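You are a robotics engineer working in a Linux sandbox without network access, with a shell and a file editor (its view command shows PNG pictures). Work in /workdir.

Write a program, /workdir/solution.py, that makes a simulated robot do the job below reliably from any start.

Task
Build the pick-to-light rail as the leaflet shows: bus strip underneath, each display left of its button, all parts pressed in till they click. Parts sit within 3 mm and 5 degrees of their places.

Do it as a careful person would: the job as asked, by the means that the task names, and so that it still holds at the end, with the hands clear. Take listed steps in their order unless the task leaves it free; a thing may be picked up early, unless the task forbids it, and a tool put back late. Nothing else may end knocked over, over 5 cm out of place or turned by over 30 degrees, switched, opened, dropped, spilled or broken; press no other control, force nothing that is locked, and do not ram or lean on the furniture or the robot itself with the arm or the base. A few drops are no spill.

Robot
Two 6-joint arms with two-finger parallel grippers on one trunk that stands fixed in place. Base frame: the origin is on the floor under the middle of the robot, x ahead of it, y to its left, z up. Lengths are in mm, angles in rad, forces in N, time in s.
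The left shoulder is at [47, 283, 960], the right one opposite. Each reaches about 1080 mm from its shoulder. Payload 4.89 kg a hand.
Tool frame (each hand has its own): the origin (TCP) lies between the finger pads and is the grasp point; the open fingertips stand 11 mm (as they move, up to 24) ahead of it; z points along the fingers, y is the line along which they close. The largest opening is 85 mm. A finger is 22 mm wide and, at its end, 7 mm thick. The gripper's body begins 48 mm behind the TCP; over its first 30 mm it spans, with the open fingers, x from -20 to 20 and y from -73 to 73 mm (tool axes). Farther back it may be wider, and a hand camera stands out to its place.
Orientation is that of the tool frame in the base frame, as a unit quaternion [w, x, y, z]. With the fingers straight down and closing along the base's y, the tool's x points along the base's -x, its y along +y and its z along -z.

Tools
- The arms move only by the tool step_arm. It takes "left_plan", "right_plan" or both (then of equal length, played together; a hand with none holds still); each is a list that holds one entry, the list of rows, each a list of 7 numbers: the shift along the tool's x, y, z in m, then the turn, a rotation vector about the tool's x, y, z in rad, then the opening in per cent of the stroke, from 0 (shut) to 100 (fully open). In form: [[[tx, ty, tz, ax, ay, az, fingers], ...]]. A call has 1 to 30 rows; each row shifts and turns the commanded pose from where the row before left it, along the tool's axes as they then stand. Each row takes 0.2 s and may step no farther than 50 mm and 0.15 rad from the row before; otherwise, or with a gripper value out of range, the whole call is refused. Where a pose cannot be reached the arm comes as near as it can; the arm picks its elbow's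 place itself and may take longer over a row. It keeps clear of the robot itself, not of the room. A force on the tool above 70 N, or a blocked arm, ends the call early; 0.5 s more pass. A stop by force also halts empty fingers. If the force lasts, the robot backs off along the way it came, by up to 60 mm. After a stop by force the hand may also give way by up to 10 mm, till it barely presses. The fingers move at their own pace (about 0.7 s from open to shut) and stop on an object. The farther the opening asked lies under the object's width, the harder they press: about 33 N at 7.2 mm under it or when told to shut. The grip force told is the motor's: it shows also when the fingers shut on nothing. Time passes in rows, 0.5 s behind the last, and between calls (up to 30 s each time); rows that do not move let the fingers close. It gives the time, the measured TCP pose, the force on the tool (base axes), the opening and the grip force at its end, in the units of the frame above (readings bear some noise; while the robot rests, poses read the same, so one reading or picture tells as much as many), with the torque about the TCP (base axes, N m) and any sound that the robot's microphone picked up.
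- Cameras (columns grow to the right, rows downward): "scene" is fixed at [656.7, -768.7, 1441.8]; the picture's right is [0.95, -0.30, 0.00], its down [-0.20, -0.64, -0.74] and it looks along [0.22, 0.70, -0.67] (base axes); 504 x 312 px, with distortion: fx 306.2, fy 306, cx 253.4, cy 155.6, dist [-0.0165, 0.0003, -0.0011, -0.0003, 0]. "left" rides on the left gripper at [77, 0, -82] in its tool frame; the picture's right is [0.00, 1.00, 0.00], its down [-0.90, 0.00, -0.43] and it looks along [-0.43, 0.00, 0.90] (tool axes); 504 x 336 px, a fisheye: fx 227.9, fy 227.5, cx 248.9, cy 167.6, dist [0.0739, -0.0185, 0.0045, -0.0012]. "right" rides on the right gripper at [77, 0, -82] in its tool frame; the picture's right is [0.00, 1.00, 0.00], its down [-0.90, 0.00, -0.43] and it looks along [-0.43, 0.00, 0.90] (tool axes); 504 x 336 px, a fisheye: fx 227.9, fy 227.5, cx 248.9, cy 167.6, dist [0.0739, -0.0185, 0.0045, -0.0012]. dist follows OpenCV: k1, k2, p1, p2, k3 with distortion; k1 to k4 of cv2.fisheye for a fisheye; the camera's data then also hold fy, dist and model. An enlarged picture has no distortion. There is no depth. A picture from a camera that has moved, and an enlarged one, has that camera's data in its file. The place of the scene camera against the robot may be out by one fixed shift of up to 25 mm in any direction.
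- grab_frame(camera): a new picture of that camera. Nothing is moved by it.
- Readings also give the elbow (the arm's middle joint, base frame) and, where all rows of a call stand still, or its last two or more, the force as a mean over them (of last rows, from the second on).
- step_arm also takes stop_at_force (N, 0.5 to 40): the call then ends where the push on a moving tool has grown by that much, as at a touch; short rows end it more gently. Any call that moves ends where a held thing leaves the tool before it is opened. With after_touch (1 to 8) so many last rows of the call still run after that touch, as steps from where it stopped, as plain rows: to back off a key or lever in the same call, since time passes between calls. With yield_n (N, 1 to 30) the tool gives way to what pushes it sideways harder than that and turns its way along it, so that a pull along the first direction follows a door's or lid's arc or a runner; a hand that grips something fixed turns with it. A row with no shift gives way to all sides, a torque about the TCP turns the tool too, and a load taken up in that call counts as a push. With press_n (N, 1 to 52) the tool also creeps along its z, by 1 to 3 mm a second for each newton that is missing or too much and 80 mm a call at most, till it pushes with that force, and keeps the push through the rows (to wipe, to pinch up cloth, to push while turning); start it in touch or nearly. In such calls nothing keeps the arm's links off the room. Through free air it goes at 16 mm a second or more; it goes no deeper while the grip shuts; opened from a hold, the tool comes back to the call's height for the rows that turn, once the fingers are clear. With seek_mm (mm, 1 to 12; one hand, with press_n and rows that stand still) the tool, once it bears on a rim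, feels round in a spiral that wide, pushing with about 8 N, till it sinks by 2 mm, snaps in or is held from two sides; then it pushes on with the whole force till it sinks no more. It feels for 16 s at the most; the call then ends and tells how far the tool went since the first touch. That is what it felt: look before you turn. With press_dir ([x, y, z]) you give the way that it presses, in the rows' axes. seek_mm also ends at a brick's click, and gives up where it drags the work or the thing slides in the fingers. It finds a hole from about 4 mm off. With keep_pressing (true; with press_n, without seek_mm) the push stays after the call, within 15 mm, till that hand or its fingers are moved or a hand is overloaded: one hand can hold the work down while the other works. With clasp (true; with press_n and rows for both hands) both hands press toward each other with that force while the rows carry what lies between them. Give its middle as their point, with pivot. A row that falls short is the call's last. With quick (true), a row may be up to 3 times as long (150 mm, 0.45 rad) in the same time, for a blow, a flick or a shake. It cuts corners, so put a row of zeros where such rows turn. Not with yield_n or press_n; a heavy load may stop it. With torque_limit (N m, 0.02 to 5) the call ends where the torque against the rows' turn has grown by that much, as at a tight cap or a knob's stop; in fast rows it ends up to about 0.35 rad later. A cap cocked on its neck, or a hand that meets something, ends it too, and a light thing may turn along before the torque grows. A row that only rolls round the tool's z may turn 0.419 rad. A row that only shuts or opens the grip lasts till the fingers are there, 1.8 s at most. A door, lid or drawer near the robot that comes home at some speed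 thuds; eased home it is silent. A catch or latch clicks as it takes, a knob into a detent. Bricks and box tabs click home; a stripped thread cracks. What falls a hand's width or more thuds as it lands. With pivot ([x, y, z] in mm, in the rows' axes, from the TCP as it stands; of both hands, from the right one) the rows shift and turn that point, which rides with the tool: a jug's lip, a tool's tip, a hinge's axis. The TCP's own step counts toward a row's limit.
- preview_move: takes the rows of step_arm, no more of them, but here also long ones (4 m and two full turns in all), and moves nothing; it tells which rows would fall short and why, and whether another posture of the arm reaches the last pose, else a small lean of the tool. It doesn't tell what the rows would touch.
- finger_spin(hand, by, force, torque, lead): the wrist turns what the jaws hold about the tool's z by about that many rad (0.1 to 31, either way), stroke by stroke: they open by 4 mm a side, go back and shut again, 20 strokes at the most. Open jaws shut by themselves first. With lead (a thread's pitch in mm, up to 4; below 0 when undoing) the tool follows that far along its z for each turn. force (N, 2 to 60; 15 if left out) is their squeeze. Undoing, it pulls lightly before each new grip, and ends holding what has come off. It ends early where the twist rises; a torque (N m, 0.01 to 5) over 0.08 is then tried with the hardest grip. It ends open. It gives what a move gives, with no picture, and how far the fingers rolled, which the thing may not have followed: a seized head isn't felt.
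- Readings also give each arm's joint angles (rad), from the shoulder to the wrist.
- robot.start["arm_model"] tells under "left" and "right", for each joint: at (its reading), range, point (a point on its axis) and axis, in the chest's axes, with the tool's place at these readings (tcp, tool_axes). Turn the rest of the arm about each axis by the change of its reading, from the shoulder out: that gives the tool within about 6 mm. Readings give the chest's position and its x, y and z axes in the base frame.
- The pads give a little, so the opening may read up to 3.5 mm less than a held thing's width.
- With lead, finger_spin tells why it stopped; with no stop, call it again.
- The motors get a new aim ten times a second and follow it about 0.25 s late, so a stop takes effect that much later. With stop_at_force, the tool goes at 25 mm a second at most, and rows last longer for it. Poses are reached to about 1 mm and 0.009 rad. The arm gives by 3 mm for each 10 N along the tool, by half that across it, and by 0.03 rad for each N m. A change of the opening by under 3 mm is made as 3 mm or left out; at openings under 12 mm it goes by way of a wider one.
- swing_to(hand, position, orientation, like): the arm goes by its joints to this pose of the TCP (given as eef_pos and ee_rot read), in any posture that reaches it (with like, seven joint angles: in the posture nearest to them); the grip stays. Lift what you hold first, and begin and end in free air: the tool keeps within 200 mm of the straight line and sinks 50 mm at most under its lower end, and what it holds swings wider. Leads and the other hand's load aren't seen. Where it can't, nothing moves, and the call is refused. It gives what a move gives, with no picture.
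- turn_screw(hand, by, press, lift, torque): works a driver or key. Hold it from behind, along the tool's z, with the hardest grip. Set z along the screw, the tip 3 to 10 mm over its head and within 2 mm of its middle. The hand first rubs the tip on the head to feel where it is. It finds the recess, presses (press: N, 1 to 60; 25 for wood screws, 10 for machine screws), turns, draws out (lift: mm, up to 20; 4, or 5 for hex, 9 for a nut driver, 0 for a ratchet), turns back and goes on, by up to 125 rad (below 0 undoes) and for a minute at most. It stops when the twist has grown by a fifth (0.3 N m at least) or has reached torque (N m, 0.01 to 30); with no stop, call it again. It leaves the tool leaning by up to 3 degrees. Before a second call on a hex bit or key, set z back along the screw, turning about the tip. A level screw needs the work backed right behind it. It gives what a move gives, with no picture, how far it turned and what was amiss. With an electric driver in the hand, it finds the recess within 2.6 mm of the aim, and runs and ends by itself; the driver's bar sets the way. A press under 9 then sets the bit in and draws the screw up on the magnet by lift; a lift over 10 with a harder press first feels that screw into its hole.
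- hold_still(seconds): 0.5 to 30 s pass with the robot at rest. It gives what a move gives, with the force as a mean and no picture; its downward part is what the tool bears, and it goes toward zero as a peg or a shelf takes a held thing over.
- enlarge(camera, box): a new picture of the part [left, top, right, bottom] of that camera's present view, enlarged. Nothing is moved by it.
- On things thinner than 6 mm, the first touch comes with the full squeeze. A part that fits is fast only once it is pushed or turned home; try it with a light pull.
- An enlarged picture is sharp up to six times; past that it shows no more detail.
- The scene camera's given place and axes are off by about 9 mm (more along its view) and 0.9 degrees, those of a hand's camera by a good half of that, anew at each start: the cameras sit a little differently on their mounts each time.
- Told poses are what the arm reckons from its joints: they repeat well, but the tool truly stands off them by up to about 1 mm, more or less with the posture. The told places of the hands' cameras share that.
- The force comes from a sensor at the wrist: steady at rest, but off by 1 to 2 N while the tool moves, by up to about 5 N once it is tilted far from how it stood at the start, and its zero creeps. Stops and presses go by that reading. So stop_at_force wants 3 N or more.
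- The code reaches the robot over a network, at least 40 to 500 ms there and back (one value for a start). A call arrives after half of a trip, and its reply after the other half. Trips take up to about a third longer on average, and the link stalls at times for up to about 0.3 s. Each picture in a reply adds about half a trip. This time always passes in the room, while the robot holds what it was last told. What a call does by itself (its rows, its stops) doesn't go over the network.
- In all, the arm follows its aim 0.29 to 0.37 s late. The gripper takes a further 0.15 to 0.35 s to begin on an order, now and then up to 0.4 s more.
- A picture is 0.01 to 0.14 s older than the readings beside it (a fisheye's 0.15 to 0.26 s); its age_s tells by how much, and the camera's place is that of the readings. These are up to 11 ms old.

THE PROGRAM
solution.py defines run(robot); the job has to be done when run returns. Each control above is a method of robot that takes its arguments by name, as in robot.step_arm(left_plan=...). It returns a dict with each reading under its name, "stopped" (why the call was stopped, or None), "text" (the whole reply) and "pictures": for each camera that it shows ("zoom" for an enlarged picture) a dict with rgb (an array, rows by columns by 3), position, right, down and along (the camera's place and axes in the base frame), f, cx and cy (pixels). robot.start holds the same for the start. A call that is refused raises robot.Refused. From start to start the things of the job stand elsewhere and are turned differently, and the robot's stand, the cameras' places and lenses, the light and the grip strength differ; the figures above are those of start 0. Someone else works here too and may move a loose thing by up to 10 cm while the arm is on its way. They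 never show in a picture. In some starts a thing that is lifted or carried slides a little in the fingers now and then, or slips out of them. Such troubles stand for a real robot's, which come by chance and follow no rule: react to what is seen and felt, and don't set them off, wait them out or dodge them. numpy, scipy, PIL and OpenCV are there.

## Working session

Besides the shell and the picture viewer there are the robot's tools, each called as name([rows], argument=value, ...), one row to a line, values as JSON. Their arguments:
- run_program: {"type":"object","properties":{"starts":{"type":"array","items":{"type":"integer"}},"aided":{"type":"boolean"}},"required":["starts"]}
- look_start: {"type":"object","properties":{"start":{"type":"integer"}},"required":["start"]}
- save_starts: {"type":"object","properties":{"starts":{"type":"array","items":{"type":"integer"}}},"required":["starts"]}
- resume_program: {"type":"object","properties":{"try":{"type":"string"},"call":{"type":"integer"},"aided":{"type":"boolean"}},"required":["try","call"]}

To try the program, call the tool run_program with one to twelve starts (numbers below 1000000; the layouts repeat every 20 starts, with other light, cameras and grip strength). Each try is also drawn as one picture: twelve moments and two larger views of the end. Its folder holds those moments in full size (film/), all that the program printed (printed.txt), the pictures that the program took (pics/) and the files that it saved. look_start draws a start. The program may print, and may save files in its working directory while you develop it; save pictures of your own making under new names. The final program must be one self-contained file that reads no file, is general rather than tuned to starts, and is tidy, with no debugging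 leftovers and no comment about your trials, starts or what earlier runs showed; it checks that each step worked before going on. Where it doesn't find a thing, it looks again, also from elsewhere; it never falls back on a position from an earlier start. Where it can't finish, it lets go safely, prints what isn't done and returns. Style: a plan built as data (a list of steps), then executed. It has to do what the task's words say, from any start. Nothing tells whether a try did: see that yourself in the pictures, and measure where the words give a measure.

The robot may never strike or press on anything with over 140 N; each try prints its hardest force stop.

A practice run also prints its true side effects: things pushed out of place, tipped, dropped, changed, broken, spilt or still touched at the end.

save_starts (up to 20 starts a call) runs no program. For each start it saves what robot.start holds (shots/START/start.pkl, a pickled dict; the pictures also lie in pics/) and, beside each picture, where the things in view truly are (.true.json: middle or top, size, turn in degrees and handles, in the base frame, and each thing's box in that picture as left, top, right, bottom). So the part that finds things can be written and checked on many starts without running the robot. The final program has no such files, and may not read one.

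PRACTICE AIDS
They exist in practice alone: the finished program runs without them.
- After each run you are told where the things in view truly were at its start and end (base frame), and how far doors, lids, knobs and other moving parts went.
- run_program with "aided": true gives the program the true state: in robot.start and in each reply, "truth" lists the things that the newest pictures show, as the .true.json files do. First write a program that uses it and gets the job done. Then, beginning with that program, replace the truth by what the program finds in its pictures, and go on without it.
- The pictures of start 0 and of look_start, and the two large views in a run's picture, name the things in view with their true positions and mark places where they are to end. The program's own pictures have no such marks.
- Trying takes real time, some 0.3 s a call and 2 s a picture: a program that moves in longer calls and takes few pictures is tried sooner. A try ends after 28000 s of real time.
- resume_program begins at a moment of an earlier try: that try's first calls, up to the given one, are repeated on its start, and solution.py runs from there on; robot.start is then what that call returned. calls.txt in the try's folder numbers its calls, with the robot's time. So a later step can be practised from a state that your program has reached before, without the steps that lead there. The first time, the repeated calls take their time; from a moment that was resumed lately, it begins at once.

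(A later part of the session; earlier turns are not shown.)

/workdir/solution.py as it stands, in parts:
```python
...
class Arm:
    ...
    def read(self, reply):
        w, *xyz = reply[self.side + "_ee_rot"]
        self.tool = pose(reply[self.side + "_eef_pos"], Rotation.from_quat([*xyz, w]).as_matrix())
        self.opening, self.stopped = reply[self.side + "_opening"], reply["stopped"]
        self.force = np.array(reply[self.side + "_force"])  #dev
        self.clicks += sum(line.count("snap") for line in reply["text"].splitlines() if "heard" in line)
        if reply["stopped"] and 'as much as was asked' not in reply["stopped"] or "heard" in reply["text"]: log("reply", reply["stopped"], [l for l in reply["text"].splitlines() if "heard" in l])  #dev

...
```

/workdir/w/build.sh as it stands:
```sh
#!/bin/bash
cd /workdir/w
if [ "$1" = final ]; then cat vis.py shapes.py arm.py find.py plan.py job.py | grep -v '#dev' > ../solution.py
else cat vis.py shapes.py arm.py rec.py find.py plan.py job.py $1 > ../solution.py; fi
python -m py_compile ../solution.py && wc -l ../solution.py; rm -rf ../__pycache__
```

run_program(starts=[100,101,102,103,104,105,106,107,108,109,110,111])

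```text
start 100: the program ran to its end; ended at 625 s after 292 calls; force stops 0; side effects: none; picture: runs/023_start100/film.png
truly, at the start (base frame, mm): light rail channel middle [843.0, -38.0, 749.0], turned -84.0 degrees; bus strip middle [734.0, 32.0, 754.0], turned -90.0 degrees; rail end cap middle [691.0, -260.0, 748.0], turned 138.0 degrees; long display module middle [966.0, -358.0, 751.0], turned -132.0 degrees; narrow blank cover middle [871.0, 467.0, 749.0], turned -136.0 degrees; short display module middle [702.0, 324.0, 751.0], turned -158.0 degrees; wide blank cover middle [963.0, -219.0, 749.0], turned -3.0 degrees; button module middle [1038.0, -46.0, 751.0], turned -144.0 degrees; narrow blank cover middle [948.0, 76.0, 749.0], turned -71.0 degrees; short display module middle [785.0, -431.0, 751.0], turned -56.0 degrees; wide blank cover middle [835.0, 272.0, 749.0], turned -31.0 degrees; button module middle [674.0, 65.0, 751.0], turned 119.0 degrees; bay lamp middle [914.0, 327.0, 757.0], turned 162.0 degrees; rail end cap middle [954.0, 257.0, 748.0], turned 86.0 degrees
truly, at the end (base frame, mm): light rail channel middle [839.0, -38.0, 749.0], turned -84.0 degrees; bus strip middle [839.0, -38.0, 757.0], turned -84.0 degrees; rail end cap middle [864.0, -272.0, 762.0], turned 96.0 degrees; long display module middle [820.0, 147.0, 762.0], turned -84.0 degrees; narrow blank cover middle [844.0, -82.0, 760.0], turned -84.0 degrees; short display module middle [829.0, 55.0, 762.0], turned -84.0 degrees; wide blank cover middle [837.0, -18.0, 760.0], turned 96.0 degrees; button module middle [841.0, -52.0, 762.0], turned -84.0 degrees; narrow blank cover middle [825.0, 95.0, 760.0], turned -83.0 degrees; short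 display module middle [848.0, -121.0, 762.0], turned -85.0 degrees; wide blank cover middle [853.0, -166.0, 760.0], turned -84.0 degrees; button module middle [856.0, -200.0, 762.0], turned 96.0 degrees; bay lamp middle [861.0, -242.0, 767.0], turned -85.0 degrees; rail end cap middle [814.0, 197.0, 762.0], turned 96.0 degrees
The rail is built.

start 101: the program ran to its end; ended at 690 s after 282 calls; force stops 0; side effects: none; picture: runs/023_start101/film.png
truly, at the start (base frame, mm): light rail channel middle [795.0, -44.0, 749.0], turned -86.0 degrees; bus strip middle [713.0, -50.0, 754.0], turned -90.0 degrees; rail end cap middle [895.0, -14.0, 748.0], turned -17.0 degrees; long display module middle [688.0, -352.0, 751.0], turned 80.0 degrees; narrow blank cover middle [853.0, 249.0, 749.0], turned 180.0 degrees; short display module middle [647.0, 227.0, 751.0], turned -27.0 degrees; wide blank cover middle [931.0, -362.0, 749.0], turned -171.0 degrees; button module middle [650.0, -221.0, 751.0], turned 72.0 degrees; narrow blank cover middle [656.0, -136.0, 749.0], turned 58.0 degrees; short display module middle [900.0, -139.0, 751.0], turned -3.0 degrees; wide blank cover middle [636.0, 55.0, 749.0], turned -130.0 degrees; button module middle [834.0, 362.0, 751.0], turned -141.0 degrees; bay lamp middle [944.0, 273.0, 757.0], turned -165.0 degrees; rail end cap middle [913.0, 127.0, 748.0], turned 139.0 degrees
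truly, at the end (base frame, mm): light rail channel middle [786.0, -45.0, 749.0], turned -87.0 degrees; bus strip middle [786.0, -45.0, 757.0], turned -87.0 degrees; rail end cap middle [799.0, -281.0, 762.0], turned -87.0 degrees; long display module middle [776.0, 141.0, 761.0], turned -87.0 degrees; narrow blank cover middle [779.0, 88.0, 760.0], turned 93.0 degrees; short display module middle [791.0, -128.0, 761.0], turned -87.0 degrees; wide blank cover middle [793.0, -173.0, 760.0], turned -87.0 degrees; button module middle [787.0, -60.0, 761.0], turned 93.0 degrees; narrow blank cover middle [789.0, -89.0, 760.0], turned 93.0 degrees; short display module middle [781.0, 49.0, 762.0], turned -87.0 degrees; wide blank cover middle [785.0, -25.0, 760.0], turned -87.0 degrees; button module middle [795.0, -208.0, 762.0], turned -87.0 degrees; bay lamp middle [797.0, -250.0, 767.0], turned 93.0 degrees; rail end cap middle [773.0, 191.0, 762.0], turned -87.0 degrees
The rail is built.

start 102: the program ran to its end; ended at 654 s after 259 calls; force stops 0; side effects: none; picture: runs/023_start102/film.png
truly, at the start (base frame, mm): light rail channel middle [812.0, 7.0, 749.0], turned -91.0 degrees; bus strip middle [648.0, 26.0, 754.0], turned 95.0 degrees; rail end cap middle [945.0, 112.0, 748.0], turned -72.0 degrees; long display module middle [675.0, -317.0, 751.0], turned -77.0 degrees; narrow blank cover middle [735.0, 181.0, 749.0], turned 173.0 degrees; short display module middle [667.0, 387.0, 751.0], turned 22.0 degrees; wide blank cover middle [882.0, -120.0, 749.0], turned 58.0 degrees; button module middle [936.0, -224.0, 751.0], turned -172.0 degrees; narrow blank cover middle [889.0, 123.0, 749.0], turned -30.0 degrees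; short display module middle [727.0, -60.0, 751.0], turned -6.0 degrees; wide blank cover middle [914.0, 294.0, 749.0], turned -3.0 degrees; button module middle [928.0, 214.0, 751.0], turned -20.0 degrees; bay lamp middle [750.0, 349.0, 757.0], turned -33.0 degrees; rail end cap middle [962.0, -101.0, 748.0], turned 159.0 degrees
truly, at the end (base frame, mm): light rail channel middle [807.0, 6.0, 749.0], turned -91.0 degrees; bus strip middle [807.0, 6.0, 757.0], turned -91.0 degrees; rail end cap middle [813.0, 242.0, 762.0], turned -91.0 degrees; long display module middle [812.0, 192.0, 762.0], turned -91.0 degrees; narrow blank cover middle [806.0, -39.0, 760.0], turned 89.0 degrees; short display module middle [806.0, -78.0, 762.0], turned -92.0 degrees; wide blank cover middle [808.0, 25.0, 760.0], turned 89.0 degrees; button module middle [807.0, -9.0, 761.0], turned -91.0 degrees; narrow blank cover middle [810.0, 139.0, 760.0], turned -91.0 degrees; short display module middle [809.0, 100.0, 762.0], turned -92.0 degrees; wide blank cover middle [804.0, -123.0, 760.0], turned 88.0 degrees; button module middle [803.0, -157.0, 762.0], turned -91.0 degrees; bay lamp middle [802.0, -199.0, 767.0], turned -91.0 degrees; rail end cap middle [802.0, -230.0, 762.0], turned 89.0 degrees
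The rail is built.

start 103: the program ran to its end; ended at 724 s after 295 calls; force stops 0; side effects: none; picture: runs/023_start103/film.png
truly, at the start (base frame, mm): light rail channel middle [813.0, 200.0, 749.0], turned -90.0 degrees; bus strip middle [728.0, 145.0, 754.0], turned -87.0 degrees; rail end cap middle [918.0, 160.0, 748.0], turned -170.0 degrees; long display module middle [670.0, -244.0, 751.0], turned 86.0 degrees; narrow blank cover middle [666.0, 527.0, 749.0], turned 121.0 degrees; short display module middle [902.0, 437.0, 751.0], turned -98.0 degrees; wide blank cover middle [944.0, 88.0, 749.0], turned -15.0 degrees; button module middle [651.0, -72.0, 751.0], turned -87.0 degrees; narrow blank cover middle [948.0, 311.0, 749.0], turned -143.0 degrees; short display module middle [936.0, -198.0, 751.0], turned 124.0 degrees; wide blank cover middle [813.0, 599.0, 749.0], turned -125.0 degrees; button module middle [877.0, 344.0, 751.0], turned 6.0 degrees; bay lamp middle [650.0, 203.0, 757.0], turned -11.0 degrees; rail end cap middle [989.0, 530.0, 748.0], turned -179.0 degrees
truly, at the end (base frame, mm): light rail channel middle [806.0, 200.0, 749.0], turned -91.0 degrees; bus strip middle [806.0, 200.0, 757.0], turned -91.0 degrees; rail end cap middle [809.0, 436.0, 762.0], turned 90.0 degrees; long display module middle [808.0, 386.0, 762.0], turned -91.0 degrees; narrow blank cover middle [806.0, 156.0, 760.0], turned 90.0 degrees; short display module middle [807.0, 294.0, 761.0], turned -91.0 degrees; wide blank cover middle [807.0, 220.0, 760.0], turned -91.0 degrees; button module middle [805.0, 37.0, 761.0], turned -91.0 degrees; narrow blank cover middle [808.0, 334.0, 760.0], turned -91.0 degrees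; short display module middle [806.0, 116.0, 761.0], turned -90.0 degrees; wide blank cover middle [805.0, 72.0, 760.0], turned -90.0 degrees; button module middle [806.0, 185.0, 762.0], turned -91.0 degrees; bay lamp middle [805.0, -5.0, 767.0], turned -90.0 degrees; rail end cap middle [804.0, -36.0, 762.0], turned 90.0 degrees
fit the cap in place 1 from the arrow: the cap is no longer where it was
The rail is built.

start 104: the program ran to its end; ended at 662 s after 281 calls; force stops 0; side effects: none; picture: runs/023_start104/film.png
truly, at the start (base frame, mm): light rail channel middle [826.0, -111.0, 749.0], turned -91.0 degrees; bus strip middle [626.0, -112.0, 754.0], turned -91.0 degrees; rail end cap middle [712.0, -221.0, 748.0], turned -1.0 degrees; long display module middle [841.0, -552.0, 751.0], turned -126.0 degrees; narrow blank cover middle [758.0, -66.0, 749.0], turned 147.0 degrees; short display module middle [828.0, 214.0, 751.0], turned -90.0 degrees; wide blank cover middle [758.0, -498.0, 749.0], turned 31.0 degrees; button module middle [947.0, -291.0, 751.0], turned 6.0 degrees; narrow blank cover middle [758.0, -235.0, 749.0], turned 12.0 degrees; short display module middle [964.0, -518.0, 751.0], turned -158.0 degrees; wide blank cover middle [923.0, 288.0, 749.0], turned 94.0 degrees; button module middle [715.0, 65.0, 751.0], turned -23.0 degrees; bay lamp middle [952.0, 161.0, 757.0], turned -168.0 degrees; rail end cap middle [878.0, 372.0, 748.0], turned 142.0 degrees
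truly, at the end (base frame, mm): light rail channel middle [821.0, -111.0, 749.0], turned -91.0 degrees; bus strip middle [821.0, -111.0, 757.0], turned -91.0 degrees; rail end cap middle [816.0, -347.0, 762.0], turned 89.0 degrees; long display module middle [825.0, 75.0, 761.0], turned -91.0 degrees; narrow blank cover middle [824.0, 22.0, 760.0], turned 89.0 degrees; short display module middle [823.0, -17.0, 762.0], turned -91.0 degrees; wide blank cover middle [818.0, -239.0, 760.0], turned 89.0 degrees; button module middle [821.0, -126.0, 761.0], turned 89.0 degrees; narrow blank cover middle [820.0, -155.0, 760.0], turned 89.0 degrees; short display module middle [819.0, -195.0, 762.0], turned -91.0 degrees; wide blank cover middle [821.0, -91.0, 760.0], turned 89.0 degrees; button module middle [818.0, -274.0, 761.0], turned -91.0 degrees; bay lamp middle [817.0, -316.0, 767.0], turned 89.0 degrees; rail end cap middle [826.0, 125.0, 762.0], turned -91.0 degrees
The rail is built.

start 105: the program ran to its end; ended at 670 s after 320 calls; force stops 0; side effects: none; picture: runs/023_start105/film.png
truly, at the start (base frame, mm): light rail channel middle [796.0, -28.0, 749.0], turned -86.0 degrees; bus strip middle [663.0, -23.0, 754.0], turned -85.0 degrees; rail end cap middle [742.0, -375.0, 748.0], turned 169.0 degrees; long display module middle [899.0, -344.0, 751.0], turned 67.0 degrees; narrow blank cover middle [1064.0, 81.0, 749.0], turned 107.0 degrees; short display module middle [787.0, 304.0, 751.0], turned -54.0 degrees; wide blank cover middle [886.0, -257.0, 749.0], turned -7.0 degrees; button module middle [641.0, -351.0, 751.0], turned -113.0 degrees; narrow blank cover middle [985.0, -283.0, 749.0], turned 172.0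 degrees; short display module middle [906.0, -143.0, 751.0], turned -144.0 degrees; wide blank cover middle [708.0, 390.0, 749.0], turned 16.0 degrees; button module middle [815.0, 439.0, 751.0], turned -94.0 degrees; bay lamp middle [925.0, 384.0, 757.0], turned -32.0 degrees; rail end cap middle [948.0, 289.0, 748.0], turned 139.0 degrees
truly, at the end (base frame, mm): light rail channel middle [789.0, -29.0, 749.0], turned -86.0 degrees; bus strip middle [789.0, -28.0, 757.0], turned -86.0 degrees; rail end cap middle [806.0, -264.0, 762.0], turned 94.0 degrees; long display module middle [776.0, 157.0, 761.0], turned -86.0 degrees; narrow blank cover middle [779.0, 104.0, 760.0], turned 94.0 degrees; short display module middle [795.0, -113.0, 762.0], turned -86.0 degrees; wide blank cover middle [788.0, -9.0, 760.0], turned 95.0 degrees; button module middle [790.0, -44.0, 762.0], turned -85.0 degrees; narrow blank cover middle [792.0, -73.0, 760.0], turned -86.0 degrees; short display module middle [782.0, 65.0, 762.0], turned -86.0 degrees; wide blank cover middle [798.0, -157.0, 760.0], turned 94.0 degrees; button module middle [801.0, -191.0, 762.0], turned -86.0 degrees; bay lamp middle [804.0, -233.0, 767.0], turned -86.0 degrees; rail end cap middle [772.0, 207.0, 762.0], turned -86.0 degrees
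fit the cap in place 1 from the arrow: the arm was stopped on its way: stopped in row 5 (left hand): the held thing left the tool; the commanded pose is now the measured one
The rail is built.

start 106: the program ran to its end; ended at 776 s after 377 calls; force stops 0; side effects: none; picture: runs/023_start106/film.png
truly, at the start (base frame, mm): light rail channel middle [812.0, -26.0, 749.0], turned -89.0 degrees; bus strip middle [714.0, 79.0, 754.0], turned -94.0 degrees; rail end cap middle [911.0, 69.0, 748.0], turned 117.0 degrees; long display module middle [963.0, -330.0, 751.0], turned -16.0 degrees; narrow blank cover middle [799.0, 388.0, 749.0], turned 66.0 degrees; short display module middle [964.0, 331.0, 751.0], turned -46.0 degrees; wide blank cover middle [708.0, -192.0, 749.0], turned -17.0 degrees; button module middle [682.0, -361.0, 751.0], turned 141.0 degrees; narrow blank cover middle [884.0, -125.0, 749.0], turned -100.0 degrees; short display module middle [762.0, -348.0, 751.0], turned 52.0 degrees; wide blank cover middle [962.0, 162.0, 749.0], turned 116.0 degrees; button module middle [841.0, 264.0, 751.0], turned 176.0 degrees; bay lamp middle [636.0, 243.0, 757.0], turned -63.0 degrees; rail end cap middle [935.0, 4.0, 748.0], turned -141.0 degrees
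truly, at the end (base frame, mm): light rail channel middle [804.0, -26.0, 749.0], turned -90.0 degrees; bus strip middle [804.0, -26.0, 757.0], turned -90.0 degrees; rail end cap middle [802.0, 210.0, 762.0], turned 91.0 degrees; long display module middle [803.0, 160.0, 762.0], turned -90.0 degrees; narrow blank cover middle [804.0, -71.0, 760.0], turned 91.0 degrees; short display module middle [803.0, 68.0, 762.0], turned -90.0 degrees; wide blank cover middle [804.0, -7.0, 760.0], turned -90.0 degrees; button module middle [805.0, -189.0, 761.0], turned 90.0 degrees; narrow blank cover middle [803.0, 107.0, 760.0], turned -89.0 degrees; short display module middle [805.0, -110.0, 762.0], turned -90.0 degrees; wide blank cover middle [805.0, -155.0, 760.0], turned 91.0 degrees; button module middle [804.0, -41.0, 762.0], turned 90.0 degrees; bay lamp middle [805.0, -231.0, 767.0], turned -90.0 degrees; rail end cap middle [806.0, -262.0, 762.0], turned -90.0 degrees
fit the long display in place 2 from the arrow: the arm was stopped on its way: stopped in row 9 (left hand): the held thing left the tool; the commanded pose is now the measured one
fit the cap in place 13 from the arrow: the arm was stopped on its way: stopped in row 4 (right hand): the held thing left the tool; the commanded pose is now the measured one
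The rail is built.

start 107: the program ran to its end; ended at 609 s after 266 calls; force stops 0; side effects: none; picture: runs/023_start107/film.png
truly, at the start (base frame, mm): light rail channel middle [822.0, 266.0, 749.0], turned -85.0 degrees; bus strip middle [615.0, 120.0, 754.0], turned 93.0 degrees; rail end cap middle [723.0, -8.0, 748.0], turned 115.0 degrees; long display module middle [748.0, -339.0, 751.0], turned 143.0 degrees; narrow blank cover middle [952.0, 28.0, 749.0], turned -6.0 degrees; short display module middle [708.0, 366.0, 751.0], turned 40.0 degrees; wide blank cover middle [630.0, -159.0, 749.0], turned 52.0 degrees; button module middle [867.0, -228.0, 751.0], turned -70.0 degrees; narrow blank cover middle [967.0, 108.0, 749.0], turned 79.0 degrees; short display module middle [705.0, -131.0, 751.0], turned 73.0 degrees; wide blank cover middle [896.0, 448.0, 749.0], turned 176.0 degrees; button module middle [717.0, 57.0, 751.0], turned -110.0 degrees; bay lamp middle [932.0, 304.0, 757.0], turned -165.0 degrees; rail end cap middle [738.0, 526.0, 748.0], turned 169.0 degrees
truly, at the end (base frame, mm): light rail channel middle [813.0, 266.0, 749.0], turned -86.0 degrees; bus strip middle [814.0, 266.0, 757.0], turned -86.0 degrees; rail end cap middle [832.0, 31.0, 762.0], turned 94.0 degrees; long display module middle [799.0, 452.0, 762.0], turned -85.0 degrees; narrow blank cover middle [817.0, 222.0, 760.0], turned -85.0 degrees; short display module middle [806.0, 360.0, 762.0], turned -86.0 degrees; wide blank cover middle [823.0, 138.0, 760.0], turned 94.0 degrees; button module middle [826.0, 104.0, 761.0], turned -85.0 degrees; narrow blank cover middle [803.0, 400.0, 760.0], turned 95.0 degrees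; short display module middle [820.0, 183.0, 762.0], turned -86.0 degrees; wide blank cover middle [812.0, 286.0, 760.0], turned 95.0 degrees; button module middle [814.0, 251.0, 761.0], turned -85.0 degrees; bay lamp middle [829.0, 62.0, 767.0], turned 94.0 degrees; rail end cap middle [795.0, 502.0, 762.0], turned -85.0 degrees
The rail is built.

start 108: the program ran to its end; ended at 572 s after 272 calls; force stops 0; side effects: none; picture: runs/023_start108/film.png
truly, at the start (base frame, mm): light rail channel middle [800.0, 41.0, 749.0], turned -89.0 degrees; bus strip middle [724.0, 111.0, 754.0], turned -94.0 degrees; rail end cap middle [901.0, 171.0, 748.0], turned 3.0 degrees; long display module middle [879.0, -53.0, 751.0], turned 105.0 degrees; narrow blank cover middle [983.0, 391.0, 749.0], turned -77.0 degrees; short display module middle [679.0, 446.0, 751.0], turned -164.0 degrees; wide blank cover middle [962.0, -64.0, 749.0], turned 127.0 degrees; button module middle [637.0, -78.0, 751.0], turned 124.0 degrees; narrow blank cover middle [837.0, -281.0, 749.0], turned -2.0 degrees; short display module middle [947.0, -185.0, 751.0], turned -180.0 degrees; wide blank cover middle [979.0, 59.0, 749.0], turned -16.0 degrees; button module middle [833.0, 329.0, 751.0], turned -130.0 degrees; bay lamp middle [777.0, 498.0, 757.0], turned 146.0 degrees; rail end cap middle [618.0, 199.0, 748.0], turned 62.0 degrees
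truly, at the end (base frame, mm): light rail channel middle [792.0, 42.0, 749.0], turned -89.0 degrees; bus strip middle [792.0, 42.0, 757.0], turned -89.0 degrees; rail end cap middle [788.0, 278.0, 762.0], turned 91.0 degrees; long display module middle [789.0, 228.0, 762.0], turned -89.0 degrees; narrow blank cover middle [790.0, 175.0, 760.0], turned -88.0 degrees; short display module middle [791.0, 135.0, 761.0], turned -89.0 degrees; wide blank cover middle [795.0, -87.0, 760.0], turned 91.0 degrees; button module middle [793.0, 27.0, 761.0], turned 92.0 degrees; narrow blank cover middle [793.0, -3.0, 760.0], turned 91.0 degrees; short display module middle [794.0, -43.0, 762.0], turned -89.0 degrees; wide blank cover middle [792.0, 61.0, 760.0], turned -89.0 degrees; button module middle [795.0, -121.0, 761.0], turned -89.0 degrees; bay lamp middle [796.0, -163.0, 767.0], turned 91.0 degrees; rail end cap middle [797.0, -194.0, 762.0], turned 91.0 degrees
fit the long display in place 2 from the arrow: the long display is no longer where it was
The rail is built.

start 109: the program ran to its end; ended at 635 s after 281 calls; force stops 0; side effects: none; picture: runs/023_start109/film.png
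truly, at the start (base frame, mm): light rail channel middle [828.0, 3.0, 749.0], turned -94.0 degrees; bus strip middle [713.0, 50.0, 754.0], turned -90.0 degrees; rail end cap middle [663.0, -186.0, 748.0], turned 7.0 degrees; long display module middle [945.0, -395.0, 751.0], turned 44.0 degrees; narrow blank cover middle [890.0, 388.0, 749.0], turned -167.0 degrees; short display module middle [954.0, 176.0, 751.0], turned 158.0 degrees; wide blank cover middle [950.0, -297.0, 749.0], turned -111.0 degrees; button module middle [647.0, -397.0, 751.0], turned 19.0 degrees; narrow blank cover middle [758.0, -17.0, 749.0], turned -165.0 degrees; short display module middle [957.0, -102.0, 751.0], turned 100.0 degrees; wide blank cover middle [912.0, 5.0, 749.0], turned 160.0 degrees; button module middle [820.0, 366.0, 751.0], turned -33.0 degrees; bay lamp middle [639.0, 287.0, 757.0], turned -131.0 degrees; rail end cap middle [967.0, 326.0, 748.0], turned -176.0 degrees
truly, at the end (base frame, mm): light rail channel middle [820.0, 2.0, 749.0], turned -94.0 degrees; bus strip middle [820.0, 2.0, 757.0], turned -95.0 degrees; rail end cap middle [802.0, -233.0, 762.0], turned 85.0 degrees; long display module middle [835.0, 188.0, 761.0], turned -95.0 degrees; narrow blank cover middle [817.0, -42.0, 760.0], turned 86.0 degrees; short display module middle [828.0, 96.0, 761.0], turned -95.0 degrees; wide blank cover middle [810.0, -126.0, 760.0], turned -94.0 degrees; button module middle [808.0, -160.0, 762.0], turned 86.0 degrees; narrow blank cover middle [831.0, 136.0, 760.0], turned -94.0 degrees; short display module middle [814.0, -81.0, 761.0], turned -94.0 degrees; wide blank cover middle [822.0, 22.0, 760.0], turned 85.0 degrees; button module middle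 [819.0, -13.0, 761.0], turned -95.0 degrees; bay lamp middle [804.0, -202.0, 767.0], turned -95.0 degrees; rail end cap middle [839.0, 238.0, 762.0], turned -95.0 degrees
The rail is built.

start 110: the program ran to its end; ended at 620 s after 295 calls; force stops 0; side effects: none; picture: runs/023_start110/film.png
truly, at the start (base frame, mm): light rail channel middle [781.0, 116.0, 749.0], turned -88.0 degrees; bus strip middle [719.0, 97.0, 754.0], turned -90.0 degrees; rail end cap middle [817.0, -185.0, 748.0], turned 98.0 degrees; long display module middle [700.0, -271.0, 751.0], turned -169.0 degrees; narrow blank cover middle [865.0, 516.0, 749.0], turned -44.0 degrees; short display module middle [785.0, 426.0, 751.0], turned -124.0 degrees; wide blank cover middle [857.0, 9.0, 749.0], turned -58.0 degrees; button module middle [645.0, 116.0, 751.0], turned 108.0 degrees; narrow blank cover middle [928.0, 236.0, 749.0], turned 89.0 degrees; short display module middle [968.0, -129.0, 751.0], turned -53.0 degrees; wide blank cover middle [926.0, 418.0, 749.0], turned 168.0 degrees; button module middle [650.0, 206.0, 751.0], turned 30.0 degrees; bay lamp middle [664.0, 296.0, 757.0], turned -89.0 degrees; rail end cap middle [906.0, 73.0, 748.0], turned 124.0 degrees
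truly, at the end (base frame, mm): light rail channel middle [772.0, 118.0, 749.0], turned -88.0 degrees; bus strip middle [772.0, 117.0, 757.0], turned -88.0 degrees; rail end cap middle [779.0, -118.0, 762.0], turned 91.0 degrees; long display module middle [767.0, 304.0, 762.0], turned -89.0 degrees; narrow blank cover middle [774.0, 74.0, 760.0], turned -89.0 degrees; short display module middle [770.0, 212.0, 761.0], turned -88.0 degrees; wide blank cover middle [772.0, 137.0, 760.0], turned -88.0 degrees; button module middle [773.0, 103.0, 761.0], turned 92.0 degrees; narrow blank cover middle [768.0, 251.0, 760.0], turned 92.0 degrees; short display module middle [775.0, 34.0, 762.0], turned -89.0 degrees; wide blank cover middle [776.0, -10.0, 760.0], turned 92.0 degrees; button module middle [777.0, -45.0, 762.0], turned 92.0 degrees; bay lamp middle [778.0, -87.0, 767.0], turned -88.0 degrees; rail end cap middle [765.0, 354.0, 762.0], turned 92.0 degrees
fit the cap in place 1 from the arrow: the cap is no longer where it was
The rail is built.

start 111: the program ran to its end; ended at 614 s after 260 calls; force stops 0; side effects: none; picture: runs/023_start111/film.png
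truly, at the start (base frame, mm): light rail channel middle [832.0, 22.0, 749.0], turned -91.0 degrees; bus strip middle [758.0, 28.0, 754.0], turned -93.0 degrees; rail end cap middle [920.0, 156.0, 748.0], turned 46.0 degrees; long display module middle [867.0, -352.0, 751.0], turned -44.0 degrees; narrow blank cover middle [981.0, 53.0, 749.0], turned -102.0 degrees; short display module middle [683.0, 49.0, 751.0], turned -75.0 degrees; wide blank cover middle [948.0, -440.0, 749.0], turned 34.0 degrees; button module middle [1026.0, -211.0, 751.0], turned 171.0 degrees; narrow blank cover middle [923.0, -145.0, 749.0], turned 97.0 degrees; short display module middle [751.0, -390.0, 751.0], turned 0.0 degrees; wide blank cover middle [963.0, -30.0, 749.0], turned -169.0 degrees; button module middle [941.0, 246.0, 751.0], turned -10.0 degrees; bay lamp middle [714.0, 340.0, 757.0], turned -178.0 degrees; rail end cap middle [1010.0, 186.0, 748.0], turned 1.0 degrees
truly, at the end (base frame, mm): light rail channel middle [827.0, 22.0, 749.0], turned -91.0 degrees; bus strip middle [826.0, 23.0, 757.0], turned -91.0 degrees; rail end cap middle [832.0, 258.0, 762.0], turned 89.0 degrees; long display module middle [831.0, 209.0, 761.0], turned -91.0 degrees; narrow blank cover middle [830.0, 156.0, 760.0], turned -91.0 degrees; short display module middle [829.0, 116.0, 761.0], turned -92.0 degrees; wide blank cover middle [824.0, -106.0, 760.0], turned 89.0 degrees; button module middle [823.0, -140.0, 761.0], turned 89.0 degrees; narrow blank cover middle [826.0, -22.0, 760.0], turned 89.0 degrees; short display module middle [825.0, -62.0, 761.0], turned -91.0 degrees; wide blank cover middle [827.0, 42.0, 760.0], turned -91.0 degrees; button module middle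 [826.0, 8.0, 761.0], turned -91.0 degrees; bay lamp middle [822.0, -183.0, 767.0], turned -91.0 degrees; rail end cap middle [822.0, -214.0, 762.0], turned 89.0 degrees
The rail is built.
```

```bash
cd /workdir && w/build.sh final && wc -l solution.py && grep -nE "log\(|show\(|keep\(|#dev|open\(|pickle|truth|start [0-9]|run [0-9]" solution.py | head -20; python -c "import ast;ast.parse(open('solution.py').read());print('ok')"; python -m pyflakes solution.py 2>&1 | head
```

```text
1419 ../solution.py
1419 solution.py
213:        r, g, b = np.moveaxis(np.log(cv2.GaussianBlur(self.rgb, (0, 0), 1.0) + 4), 2, 0)
ok
python3.13: No module named pyflakes
```

```bash
cd /workdir && sed -n 1,420p solution.py
```

```text
"""Builds the pick-to-light rail.

The hand cameras map the table and fit shapes of the kit to the edges that they see. Each part is picked,
regripped on the table if it lies the wrong way, measured in the hand and pressed into its pocket till it clicks.
Lengths are in mm and angles in degrees; poses are 4 x 4 matrices in the base frame.
"""
import contextlib
import copy
import functools
import itertools
from dataclasses import dataclass

import cv2
import numpy as np
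from scipy.ndimage import gaussian_filter1d, maximum_filter1d
from scipy.spatial.transform import Rotation

X, Y, Z = np.eye(3)
TABLE = 740.0


# ---------------------------------------------------------------- poses

def pose(position=(0, 0, 0), axes=np.eye(3)):
    T = np.eye(4)
    T[:3, :3], T[:3, 3] = axes, position
    return T


def shift(x=0.0, y=0.0, z=0.0):
    return pose((x, y, z))


def turn(axis, degrees):
    return pose(axes=cv2.Rodrigues(np.radians(degrees) * axis)[0])


def twist(v):
    """Pose from a shift (mm) and a rotation vector (degrees)."""
    return pose(v[:3], cv2.Rodrigues(np.radians(v[3:6]))[0])


def untwist(T):
    return np.r_[T[:3, 3], Rotation.from_matrix(T[:3, :3]).as_rotvec(degrees=True)]


def inv(T):
    return pose(-T[:3, :3].T @ T[:3, 3], T[:3, :3].T)


def apply(T, points):
    return np.asarray(points, float) @ T[:3, :3].T + T[:3, 3]


def unit(v):
    return v / (np.linalg.norm(v, axis=-1, keepdims=True) + 1e-12)


def heading(v):
    return np.degrees(np.arctan2(v[1], v[0]))


# ---------------------------------------------------------------- shapes

def box(xs, ys, zs):
    return np.sort(np.array([xs, ys, zs], float), axis=1).T


def grown(b, by):
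    return b + np.outer((-1, 1), by)


def corners(b):
    return np.array(list(itertools.product(*b.T)))


def surface(b, spacing):
    spans = [np.linspace(low, high, int((high - low) / spacing) + 2) for low, high in b.T]
    points = np.array(list(itertools.product(*spans)))
    return points[((points == b[0]) | (points == b[1])).any(1)]


def box_edges(b, radius=0.0, skip=()):
    """Edges (start, end, face normal, face normal, rounding, dark inside) of a box, but for those of some faces."""
    edges = []
    for k, (si, sj) in itertools.product(range(3), itertools.product((0, 1), repeat=2)):
        i, j = [n for n in range(3) if n != k]
        normals = np.eye(3)[i] * (2 * si - 1), np.eye(3)[j] * (2 * sj - 1)
        if not any(n @ s > 0.5 for n in normals for s in skip):
            ends = b.copy()
            ends[:, i], ends[:, j] = b[si, i], b[sj, j]
            edges.append((*ends, *normals, radius, False))
    return edges


def line(start, end, n1=Z, n2=None, radius=0.0, dark=False):
    return np.array(start, float), np.array(end, float), unit(n1), unit(n1 if n2 is None else n2), radius, dark


def circle(middle, radius):
    spokes = [turn(Z, angle)[:3, :3] for angle in range(0, 360, 12)]
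    return [line(middle + R @ (radius, -1, 0), middle + R @ (radius, 1, 0)) for R in spokes]


class Shape:
    """Boxes that hide what lies behind them, and points along the edges that a camera can find."""
    COLUMNS = "points", "tangents", "n1", "n2", "radius", "dark"

    def __init__(self, boxes, edges, spacing=2.0):
        self.boxes = boxes
        rows = []
        for a, b, n1, n2, radius, dark in edges:
            length = np.linalg.norm(b - a)
            count = int(max(length - 3.5, 0) / max(spacing, length / 120)) + 1
            for s in np.linspace(1.75, length - 1.75, count) if count > 1 else [length / 2]:
                rows.append([*(a + (b - a) * s / length), *unit(b - a), *n1, *n2, radius, dark])
        columns = np.split(np.array(rows), [3, 6, 9, 12, 13], axis=1)
        self.points, self.tangents, self.n1, self.n2, self.radius, self.dark = columns

    @classmethod
    def joined(cls, pieces):
        """One shape from (shape, pose) pieces that are shifted but not turned."""
        whole = cls.__new__(cls)
        whole.boxes = [b + T[:3, 3] for shape, T in pieces for b in shape.boxes]
        whole.points = np.vstack([apply(T, shape.points) for shape, T in pieces])
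        for name in cls.COLUMNS[1:]:
            setattr(whole, name, np.vstack([getattr(shape, name) for shape, _ in pieces]))
        return whole

    def crosswise(self):
        """The same shape without its edges along x."""
        part = copy.copy(self)
        for name in self.COLUMNS:
            setattr(part, name, getattr(self, name)[np.abs(self.tangents[:, 0]) < 0.8])
        return part

    def outline(self, T, eye, blockers=()):
        """Edge points that are seen from the eye, their directions and their darker sides, in the shape's frame."""
        local_eye = apply(inv(T), eye)
        sight = unit(local_eye - self.points)
        front1, front2 = (sight * self.n1).sum(1) > 0.03, (sight * self.n2).sum(1) > 0.03
        marked = (self.radius[:, 0] > 0) | ((self.n1 * self.n2).sum(1) > 0.99)
        seen = np.where(marked, front1 | front2, front1 ^ front2) & ~hidden(self.points, local_eye, self.boxes)
        for frame, boxes in blockers:
            local = inv(frame)
            seen &= ~hidden(apply(local @ T, self.points), apply(local, eye), boxes)
        corner = self.n1 + self.n2
        bulge = unit(np.cross(self.tangents, sight))
        bulge *= np.sign((bulge * corner).sum(1, keepdims=True))
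        bulge[front1 & front2] = unit(corner)[front1 & front2]
        return (self.points + self.radius * (bulge - corner))[seen], self.tangents[seen], (-corner * self.dark)[seen]


def hidden(points, eye, boxes):
    way = eye - points
    way[np.abs(way) < 1e-6] = 1e-6
    out = np.zeros(len(points), bool)
    for low, high in boxes:
        a, b = (low - points) / way, (high - points) / way
        out |= np.maximum(a, b).min(1) > np.maximum(np.minimum(a, b).max(1), 0) + 0.001
    return out


# ---------------------------------------------------------------- fitting shapes to pictures

# What a pixel looks like, and how well that suits each finish of a surface.
RED, GREEN, BLUE, YELLOW, BARE, DARK, PALE, SHADE, OTHER, UNSEEN = range(10)
DARK_TOP, DARK_SIDE, PALE_TOP, PALE_SIDE, WINDOW = range(4, 9)
SUITS = np.array([[2.0, -2, -2, -2, -2, -1.5, 0, -1, 0, 0],
                  [-2, 2.0, -2, -2, -2, -1.5, 0, -1, 0, 0],
                  [-2, -2, 2.0, -2, -2, -1.5, 0, -1, 0, 0],
                  [-2, -2, -2, 2.0, -2, -1.5, 0, -1, 0.5, 0],
                  [-1, -1, -1, -1, -2, 1.0, -0.5, -0.3, -0.5, 0],
                  [-1, -1, -1, -1, -1, 0.8, -0.5, 0.5, -0.5, 0],
                  [-2, -2, -2, -2, -2, -1.5, 1.0, -1.5, -0.5, 0],
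                  [-1, -1, -1, -1, -0.2, 0.1, 0.4, 0.2, 0.2, 0],
                  [0.7, -1, -1, -1, -2, 1.0, 0.5, 0.5, 0.5, 0]], np.float32)


def camera_pose(picture):
    u, _, vt = np.linalg.svd(np.column_stack([picture["right"], picture["down"], picture["along"]]))
    return pose(picture["position"], u @ vt)


class View:
    """An enlarged picture and the pose of its camera (axes: right, down, along)."""

    def __init__(self, picture, tool, mount):
        self.tool, self.pose = tool, tool @ mount
        self.rgb = np.asarray(picture["rgb"], np.float32)
        self.f, self.centre = picture["f"], np.array([picture["cx"], picture["cy"]])
        self.blockers = []

    @property
    def eye(self):
        return self.pose[:3, 3]

    def project(self, points, camera=None):
        q = apply(inv(self.pose if camera is None else camera), points)
        return self.centre + self.f * q[..., :2] / np.maximum(q[..., 2:], 1.0)

    def shows(self, points, margin=4):
        uv = self.project(points)
        return np.all((uv > margin) & (uv < np.array(self.rgb.shape[1::-1]) - 1 - margin), axis=-1)

    def sample(self, pixels):
        flat = np.clip(pixels, -9, 9999).astype(np.float32).reshape(len(pixels), -1, 2)
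        return cv2.remap(self.rgb, flat[..., 0], flat[..., 1], cv2.INTER_LINEAR,
                         borderMode=cv2.BORDER_REPLICATE).reshape(*pixels.shape[:-1], 3)

    def tints(self):
        """Per pixel, the logarithms of red over green, blue over green, and green."""
        r, g, b = np.moveaxis(np.log(cv2.GaussianBlur(self.rgb, (0, 0), 1.0) + 4), 2, 0)
        return np.dstack([r - g, b - g, g])

    def classify(self, table_tint):
        """Label each pixel by its colour relative to the bare table."""
        red, blue, light = np.moveaxis(self.tints() - (*table_tint, 0), 2, 0)
        tan = (np.abs(red) < 0.07) & (np.abs(blue) < 0.12)
        light -= np.percentile(light[tan] if tan.any() else light, 60)
        bare = tan & (np.hypot(*np.gradient(light)) < 0.04) & (light > -0.8)
        light -= cv2.blur(light * bare, (141, 141)) / (cv2.blur(1.0 * bare, (141, 141)) + 0.05)
        rules = {RED: red > 0.45, GREEN: (red < -0.35) & (blue < 0.05), BLUE: blue > 0.55, YELLOW: blue < -0.5,
                 BARE: bare, DARK: (light < -0.3) & (blue > 0.13), SHADE: light < -0.3, PALE: blue > 0.15}
        self.labels = np.select(list(rules.values()), list(rules), OTHER).astype(np.uint8)
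        self.labels[[0, -1]] = self.labels[:, [0, -1]] = UNSEEN
        for frame, boxes in self.blockers:
            self.cover(frame, boxes)

    def cover(self, frame, boxes):
        for b in boxes:
            hull = cv2.convexHull(np.clip(self.project(apply(frame, corners(b))), -9999, 9999).astype(np.int32))
            cv2.fillConvexPoly(self.labels, hull, UNSEEN)

    def label_at(self, pixels):
        u, v = np.moveaxis(np.clip(pixels + 0.5, 0, np.array(self.labels.shape[::-1]) - 1).astype(np.int32), -1, 0)
        return self.labels[v, u]

    def agreement(self, shape, T, shifts=np.zeros((1, 3))):
        """Area (skin points) whose colour suits the shape at T moved by each shift, and the most there could be."""
        eye = apply(inv(T), self.eye)
        facing = (unit(eye - shape.skin[:, :3]) * shape.skin[:, 3:6]).sum(1)
        seen = (facing > 0) & ~hidden(shape.skin[:, :3], eye, shape.boxes)
        points, weight = apply(T, shape.skin[seen, :3]), facing[seen]
        finish = np.where(shape.skin[seen, 3:6] @ T[2, :3] > 0.7, *shape.skin[seen, 6:].T).astype(int)
        middle = points.mean(0)
        labels = self.label_at(self.project(points) + (self.project(middle + shifts) - self.project(middle))[:, None])
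        return SUITS[finish, labels] @ weight, ((labels != UNSEEN) * SUITS[finish].max(1)) @ weight


class Scan:
    """Contrast across each visible edge point of a shape, out to `reach` mm either side."""
    STEP = 0.5

    def __init__(self, view, shape, T, reach, blockers=()):
        points, tangents, darker = shape.outline(T, view.eye, [*blockers, *view.blockers])
        inside = view.shows(apply(T, points))
        self.view, self.points = view, points[inside]
        if not len(self.points):
            return
        world = apply(T, self.points)
        self.pixels = view.project(world)
        along = view.project(apply(T, self.points + tangents[inside])) - self.pixels
        self.normals = unit(along)[:, ::-1] * (-1, 1)
        self.scale = float(np.median(view.f / ((world - view.eye) @ view.pose[:3, 2])))
        self.reach = max(reach * self.scale, 1.5)
        half = int((self.reach + 3) / self.STEP)
        self.offsets = np.arange(-half, half + 1) * self.STEP
        grid = (self.pixels[:, None, None] + self.offsets[:, None, None] * self.normals[:, None, None]
                + np.linspace(-0.8, 0.8, 5)[:, None] * along[:, None, None])
        slope = gaussian_filter1d(view.sample(grid).mean(2), 1.8, axis=1, order=1) / self.STEP
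        dark_side = view.project(apply(T, self.points + darker[inside])) - self.pixels
        side = (dark_side * self.normals).sum(1, keepdims=True)
        self.contrast = np.linalg.norm(slope, axis=2) * (side * slope.sum(2) < 1e-6)

    def moved(self, T, camera=None):
        """How far each point has moved across its edge, in pixels, with the shape at T."""
        return ((self.view.project(apply(T, self.points), camera) - self.pixels) * self.normals).sum(1)

    def strength(self):
        c = self.contrast
        crest = c >= maximum_filter1d(c, 5, axis=1)
        return crest * c ** 2 / (c ** 2 + 5.0 ** 2)

    def pick(self):
        """Take the best edge near each point."""
        c, rows = self.contrast, np.arange(len(self.points))
        merit = self.strength() * (np.abs(self.offsets) <= self.reach) * np.exp(-(self.offsets / self.reach) ** 2)
        k = np.clip(merit.argmax(1), 1, len(self.offsets) - 2)
        bend = np.minimum(c[rows, k - 1] - 2 * c[rows, k] + c[rows, k + 1], -1e-6)
        self.found = self.offsets[k] + self.STEP * np.clip((c[rows, k - 1] - c[rows, k + 1]) / (2 * bend), -1, 1)
        self.weight = np.sqrt(self.strength()[rows, k]) * (merit[rows, k] > 0.05)
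        return self

    def errors(self, T, camera=None):
        return (self.moved(T, camera) - self.found) * self.weight


def scans(views, shape, T, reach, blockers=()):
    return [s for s in (Scan(v, shape, T, reach, blockers) for v in views) if len(s.points)]


def vote(views, shape, T, spans, step, blockers=()):
    """Grid search round T for the pose whose edges meet most contrast. spans: (twist direction, range) each."""
    lever = max(np.linalg.norm(np.array(shape.boxes), axis=2).max(), 1.0)
    reach = sum(span * (np.linalg.norm(d[:3]) + np.radians(np.linalg.norm(d[3:])) * lever) for d, span in spans)
    found = scans(views, shape, T, min(reach, 25.0), blockers)
    if not found:
        return T
    rates = [np.column_stack([s.moved(T @ twist(d * 0.1)) * 10 for d, _ in spans]) for s in found]
    mm_per_unit = np.max([np.percentile(np.abs(r), 99, axis=0) / s.scale for s, r in zip(found, rates)], axis=0)
    counts = [int(min(np.ceil(span * rate / step), 20)) for (_, span), rate in zip(spans, mm_per_unit)]
    grid = np.array(list(itertools.product(*[np.arange(-n, n + 1) * span / max(n, 1)
                                             for n, (_, span) in zip(counts, spans)])), np.float32)
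    score = np.zeros(len(grid))
    for s, rate in zip(found, rates):
        keep = np.arange(0, len(rate), len(rate) // 500 + 1)
        width = max(0.5 * step * s.scale / s.STEP, 1.5)
        strength = np.minimum(gaussian_filter1d(s.strength()[keep], width, axis=1) * width * 2.5, 1)
        index = np.rint(grid @ rate[keep].T.astype(np.float32) / s.STEP).astype(np.int32) + len(s.offsets) // 2
        score += strength[np.arange(len(keep)), np.clip(index, 0, len(s.offsets) - 1)].sum(1) * len(rate) / len(keep)
    score *= 1 - 0.02 * ((grid / [span for _, span in spans]) ** 2).sum(1)
    return T @ twist(grid[score.argmax()] @ np.array([d for d, _ in spans]))


def solve(errors, spread, start=None):
    """Robust least squares for parameters that are expected within `spread` of zero."""
    x = np.zeros(len(spread)) if start is None else start.copy()
    for _ in range(4):
        e = errors(x)
        J = np.column_stack([(errors(x + 0.01 * d) - e) / 0.01 for d in np.eye(len(x))])
        w = 0.25 / (1 + (e / 0.7) ** 2)
        prior = 1 / np.square(spread)
        x -= np.linalg.solve(J.T @ (J * w[:, None]) + np.diag(prior), J.T @ (w * e) + prior * x)
    return x


def refine(views, shape, T, spread, blockers=(), reaches=(1.0, 0.6, 0.4), frame=None):
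    """Fit T to the nearest edges. spread: the play (mm, degrees) along and about the axes of `frame`.
    Returns the pose and the share of the shape's visible edges that was found."""
    frame = T if frame is None else frame
    x, spread = np.zeros(6), np.maximum(spread, 1e-4)

    def placed(v):
        return frame @ twist(v) @ inv(frame) @ T

    for reach in reaches:
        found = [s.pick() for s in scans(views, shape, placed(x), reach, blockers)]
        if not found:
            return T, 0.0
        x = solve(lambda v: np.concatenate([s.errors(placed(v)) for s in found]), spread, x)
    hits = np.concatenate([(np.abs(s.moved(placed(x)) - s.found) < max(0.25 * s.scale, 1.0)) & (s.weight > 0.35)
                           for s in found])
    return placed(x), float(hits.mean()) * min(len(hits) / 20, 1)


# ---------------------------------------------------------------- the kit
# Frames: x along the rail, away from the channel's arrow; z up from the underside.

WIDTH, FOOT, LEDGE, WALL = 40.0, 8.0, 10.0, 18.0
HALF_RAIL, HALF_STRIP, GROOVE_FLOOR = 245.5, 227.5, 3.0
LAYOUT = ["cap", "long display", "narrow cover", "short display", "strip", "wide cover", "button",
          "narrow cover", "short display", "wide cover", "button", "lamp", "cap"]
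LENGTH = {"cap": 15, "long display": 83, "short display": 57, "button": 37, "lamp": 45,
          "narrow cover": 20, "wide cover": 30, "strip": 29}
TOP = {"cap": 22.8, "long display": 22.8, "short display": 22.8, "button": 22.8, "lamp": 20.0,
       "narrow cover": 18.5, "wide cover": 18.5, "strip": 27.8}
KNOBS = {"long display": (BLUE, 24.9, 12, 26.5), "short display": (RED, 12.65, 12, 26.5),
         "button": (GREEN, 0, 12, 26.5), "lamp": (YELLOW, 0, 16.5, 33)}     # colour, x, radius, top
BAR, FEED = 6.15, -50.0
INSET = 0.4     # a shape's boxes lie this far inside its faces
RIBS = np.cumsum([0] + [LENGTH[kind] + 1 for kind in LAYOUT]) - 244.0
POCKETS = (RIBS[:-1] + RIBS[1:]) / 2


def channel_shape():
    boxes, edges = [], []
    slopes = [unit(np.array([2.0 * q, 0, 1.3])) for q in (-1, 1)]
    for s in (-1, 1):
        boxes += [box((-HALF_RAIL, HALF_RAIL), (18 * s, 20 * s), (0, WALL - 0.05)),
                  box((-HALF_RAIL, HALF_RAIL), (17 * s, 20 * s), (0, 16)),
                  box((-HALF_RAIL, HALF_RAIL), (7.5 * s, 20 * s), (0, LEDGE - 0.5))]
        edges += [line((-HALF_RAIL, y * s, WALL), (HALF_RAIL, y * s, WALL)) for y in (17.95, 20)]
        edges += [line((a + 2, 7.95 * s, LEDGE), (b - 2, 7.95 * s, LEDGE)) for a, b in zip(RIBS, RIBS[1:])]
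        for x in RIBS:
            boxes.append(box((x - 1.25, x + 1.25), (8 * s, 17 * s), (0, 15)))
            edges.append(line((x, 8 * s, 17), (x, 17 * s, 17), *slopes, dark=True))
            for q, slope in zip((-1, 1), slopes):
                side = x + 1.3 * q
                edges += [line((side, 8 * s, 15), (side, 17 * s, 15), q * X, slope, dark=True),
                          line((side, 8 * s, LEDGE), (side, 17 * s, LEDGE), q * X, dark=True)]
    return Shape(boxes, edges)


def skin(b, top, side):
    """Points on the faces of a box: position, normal and the finish expected there."""
    rows = []
    for k, end in itertools.product(range(3), (0, 1)):
        spans = [[b[end, n]] if n == k else np.linspace(b[0, n] + 1.8, b[1, n] - 1.8, int(np.ptp(b[:, n]) / 3.5))
                 for n in range(3)]
        normal = np.eye(3)[k] * (2 * end - 1)
        rows += [[*p, *normal, top, side] for p in itertools.product(*spans)]
    return np.array(rows)


def module_shape(kind):
    half = LENGTH[kind] / 2
    head = box((-half, half), (-WIDTH / 2, WIDTH / 2), (FOOT, TOP[kind]))
    foot = box((1 - half, half - 1), (-16.55, 16.55), (0, FOOT))
    pale = "cover" in kind
    # Light and shade on the rounded edges make a pale head look a little longer and flatter.
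    seen = head + pale * np.array([[-0.25, 0, 0.6], [0.25, 0, -0.3]])
    boxes, edges = [grown(head, -INSET), grown(foot, -INSET)], box_edges(seen, 0.8) + box_edges(foot, 0.8, skip=[Z])
    finish = (PALE_TOP, PALE_SIDE) if pale else (DARK_TOP, DARK_SIDE)
    faces = np.vstack([skin(head, *finish), skin(foot, *finish)])
    if kind in KNOBS:
        colour, middle, radius, top = KNOBS[kind]
        boxes += [box((middle - a * radius, middle + a * radius), (-b * radius, b * radius), (TOP[kind], top - drop))
                  for a, b, drop in ((0.95, 0.5, 1.2), (0.78, 0.78, 1.2), (0.5, 0.95, 1.2), (0.4, 0.4, 0))]
        edges += circle((middle, 0, top - 1.1), radius) if kind != "lamp" else []
```

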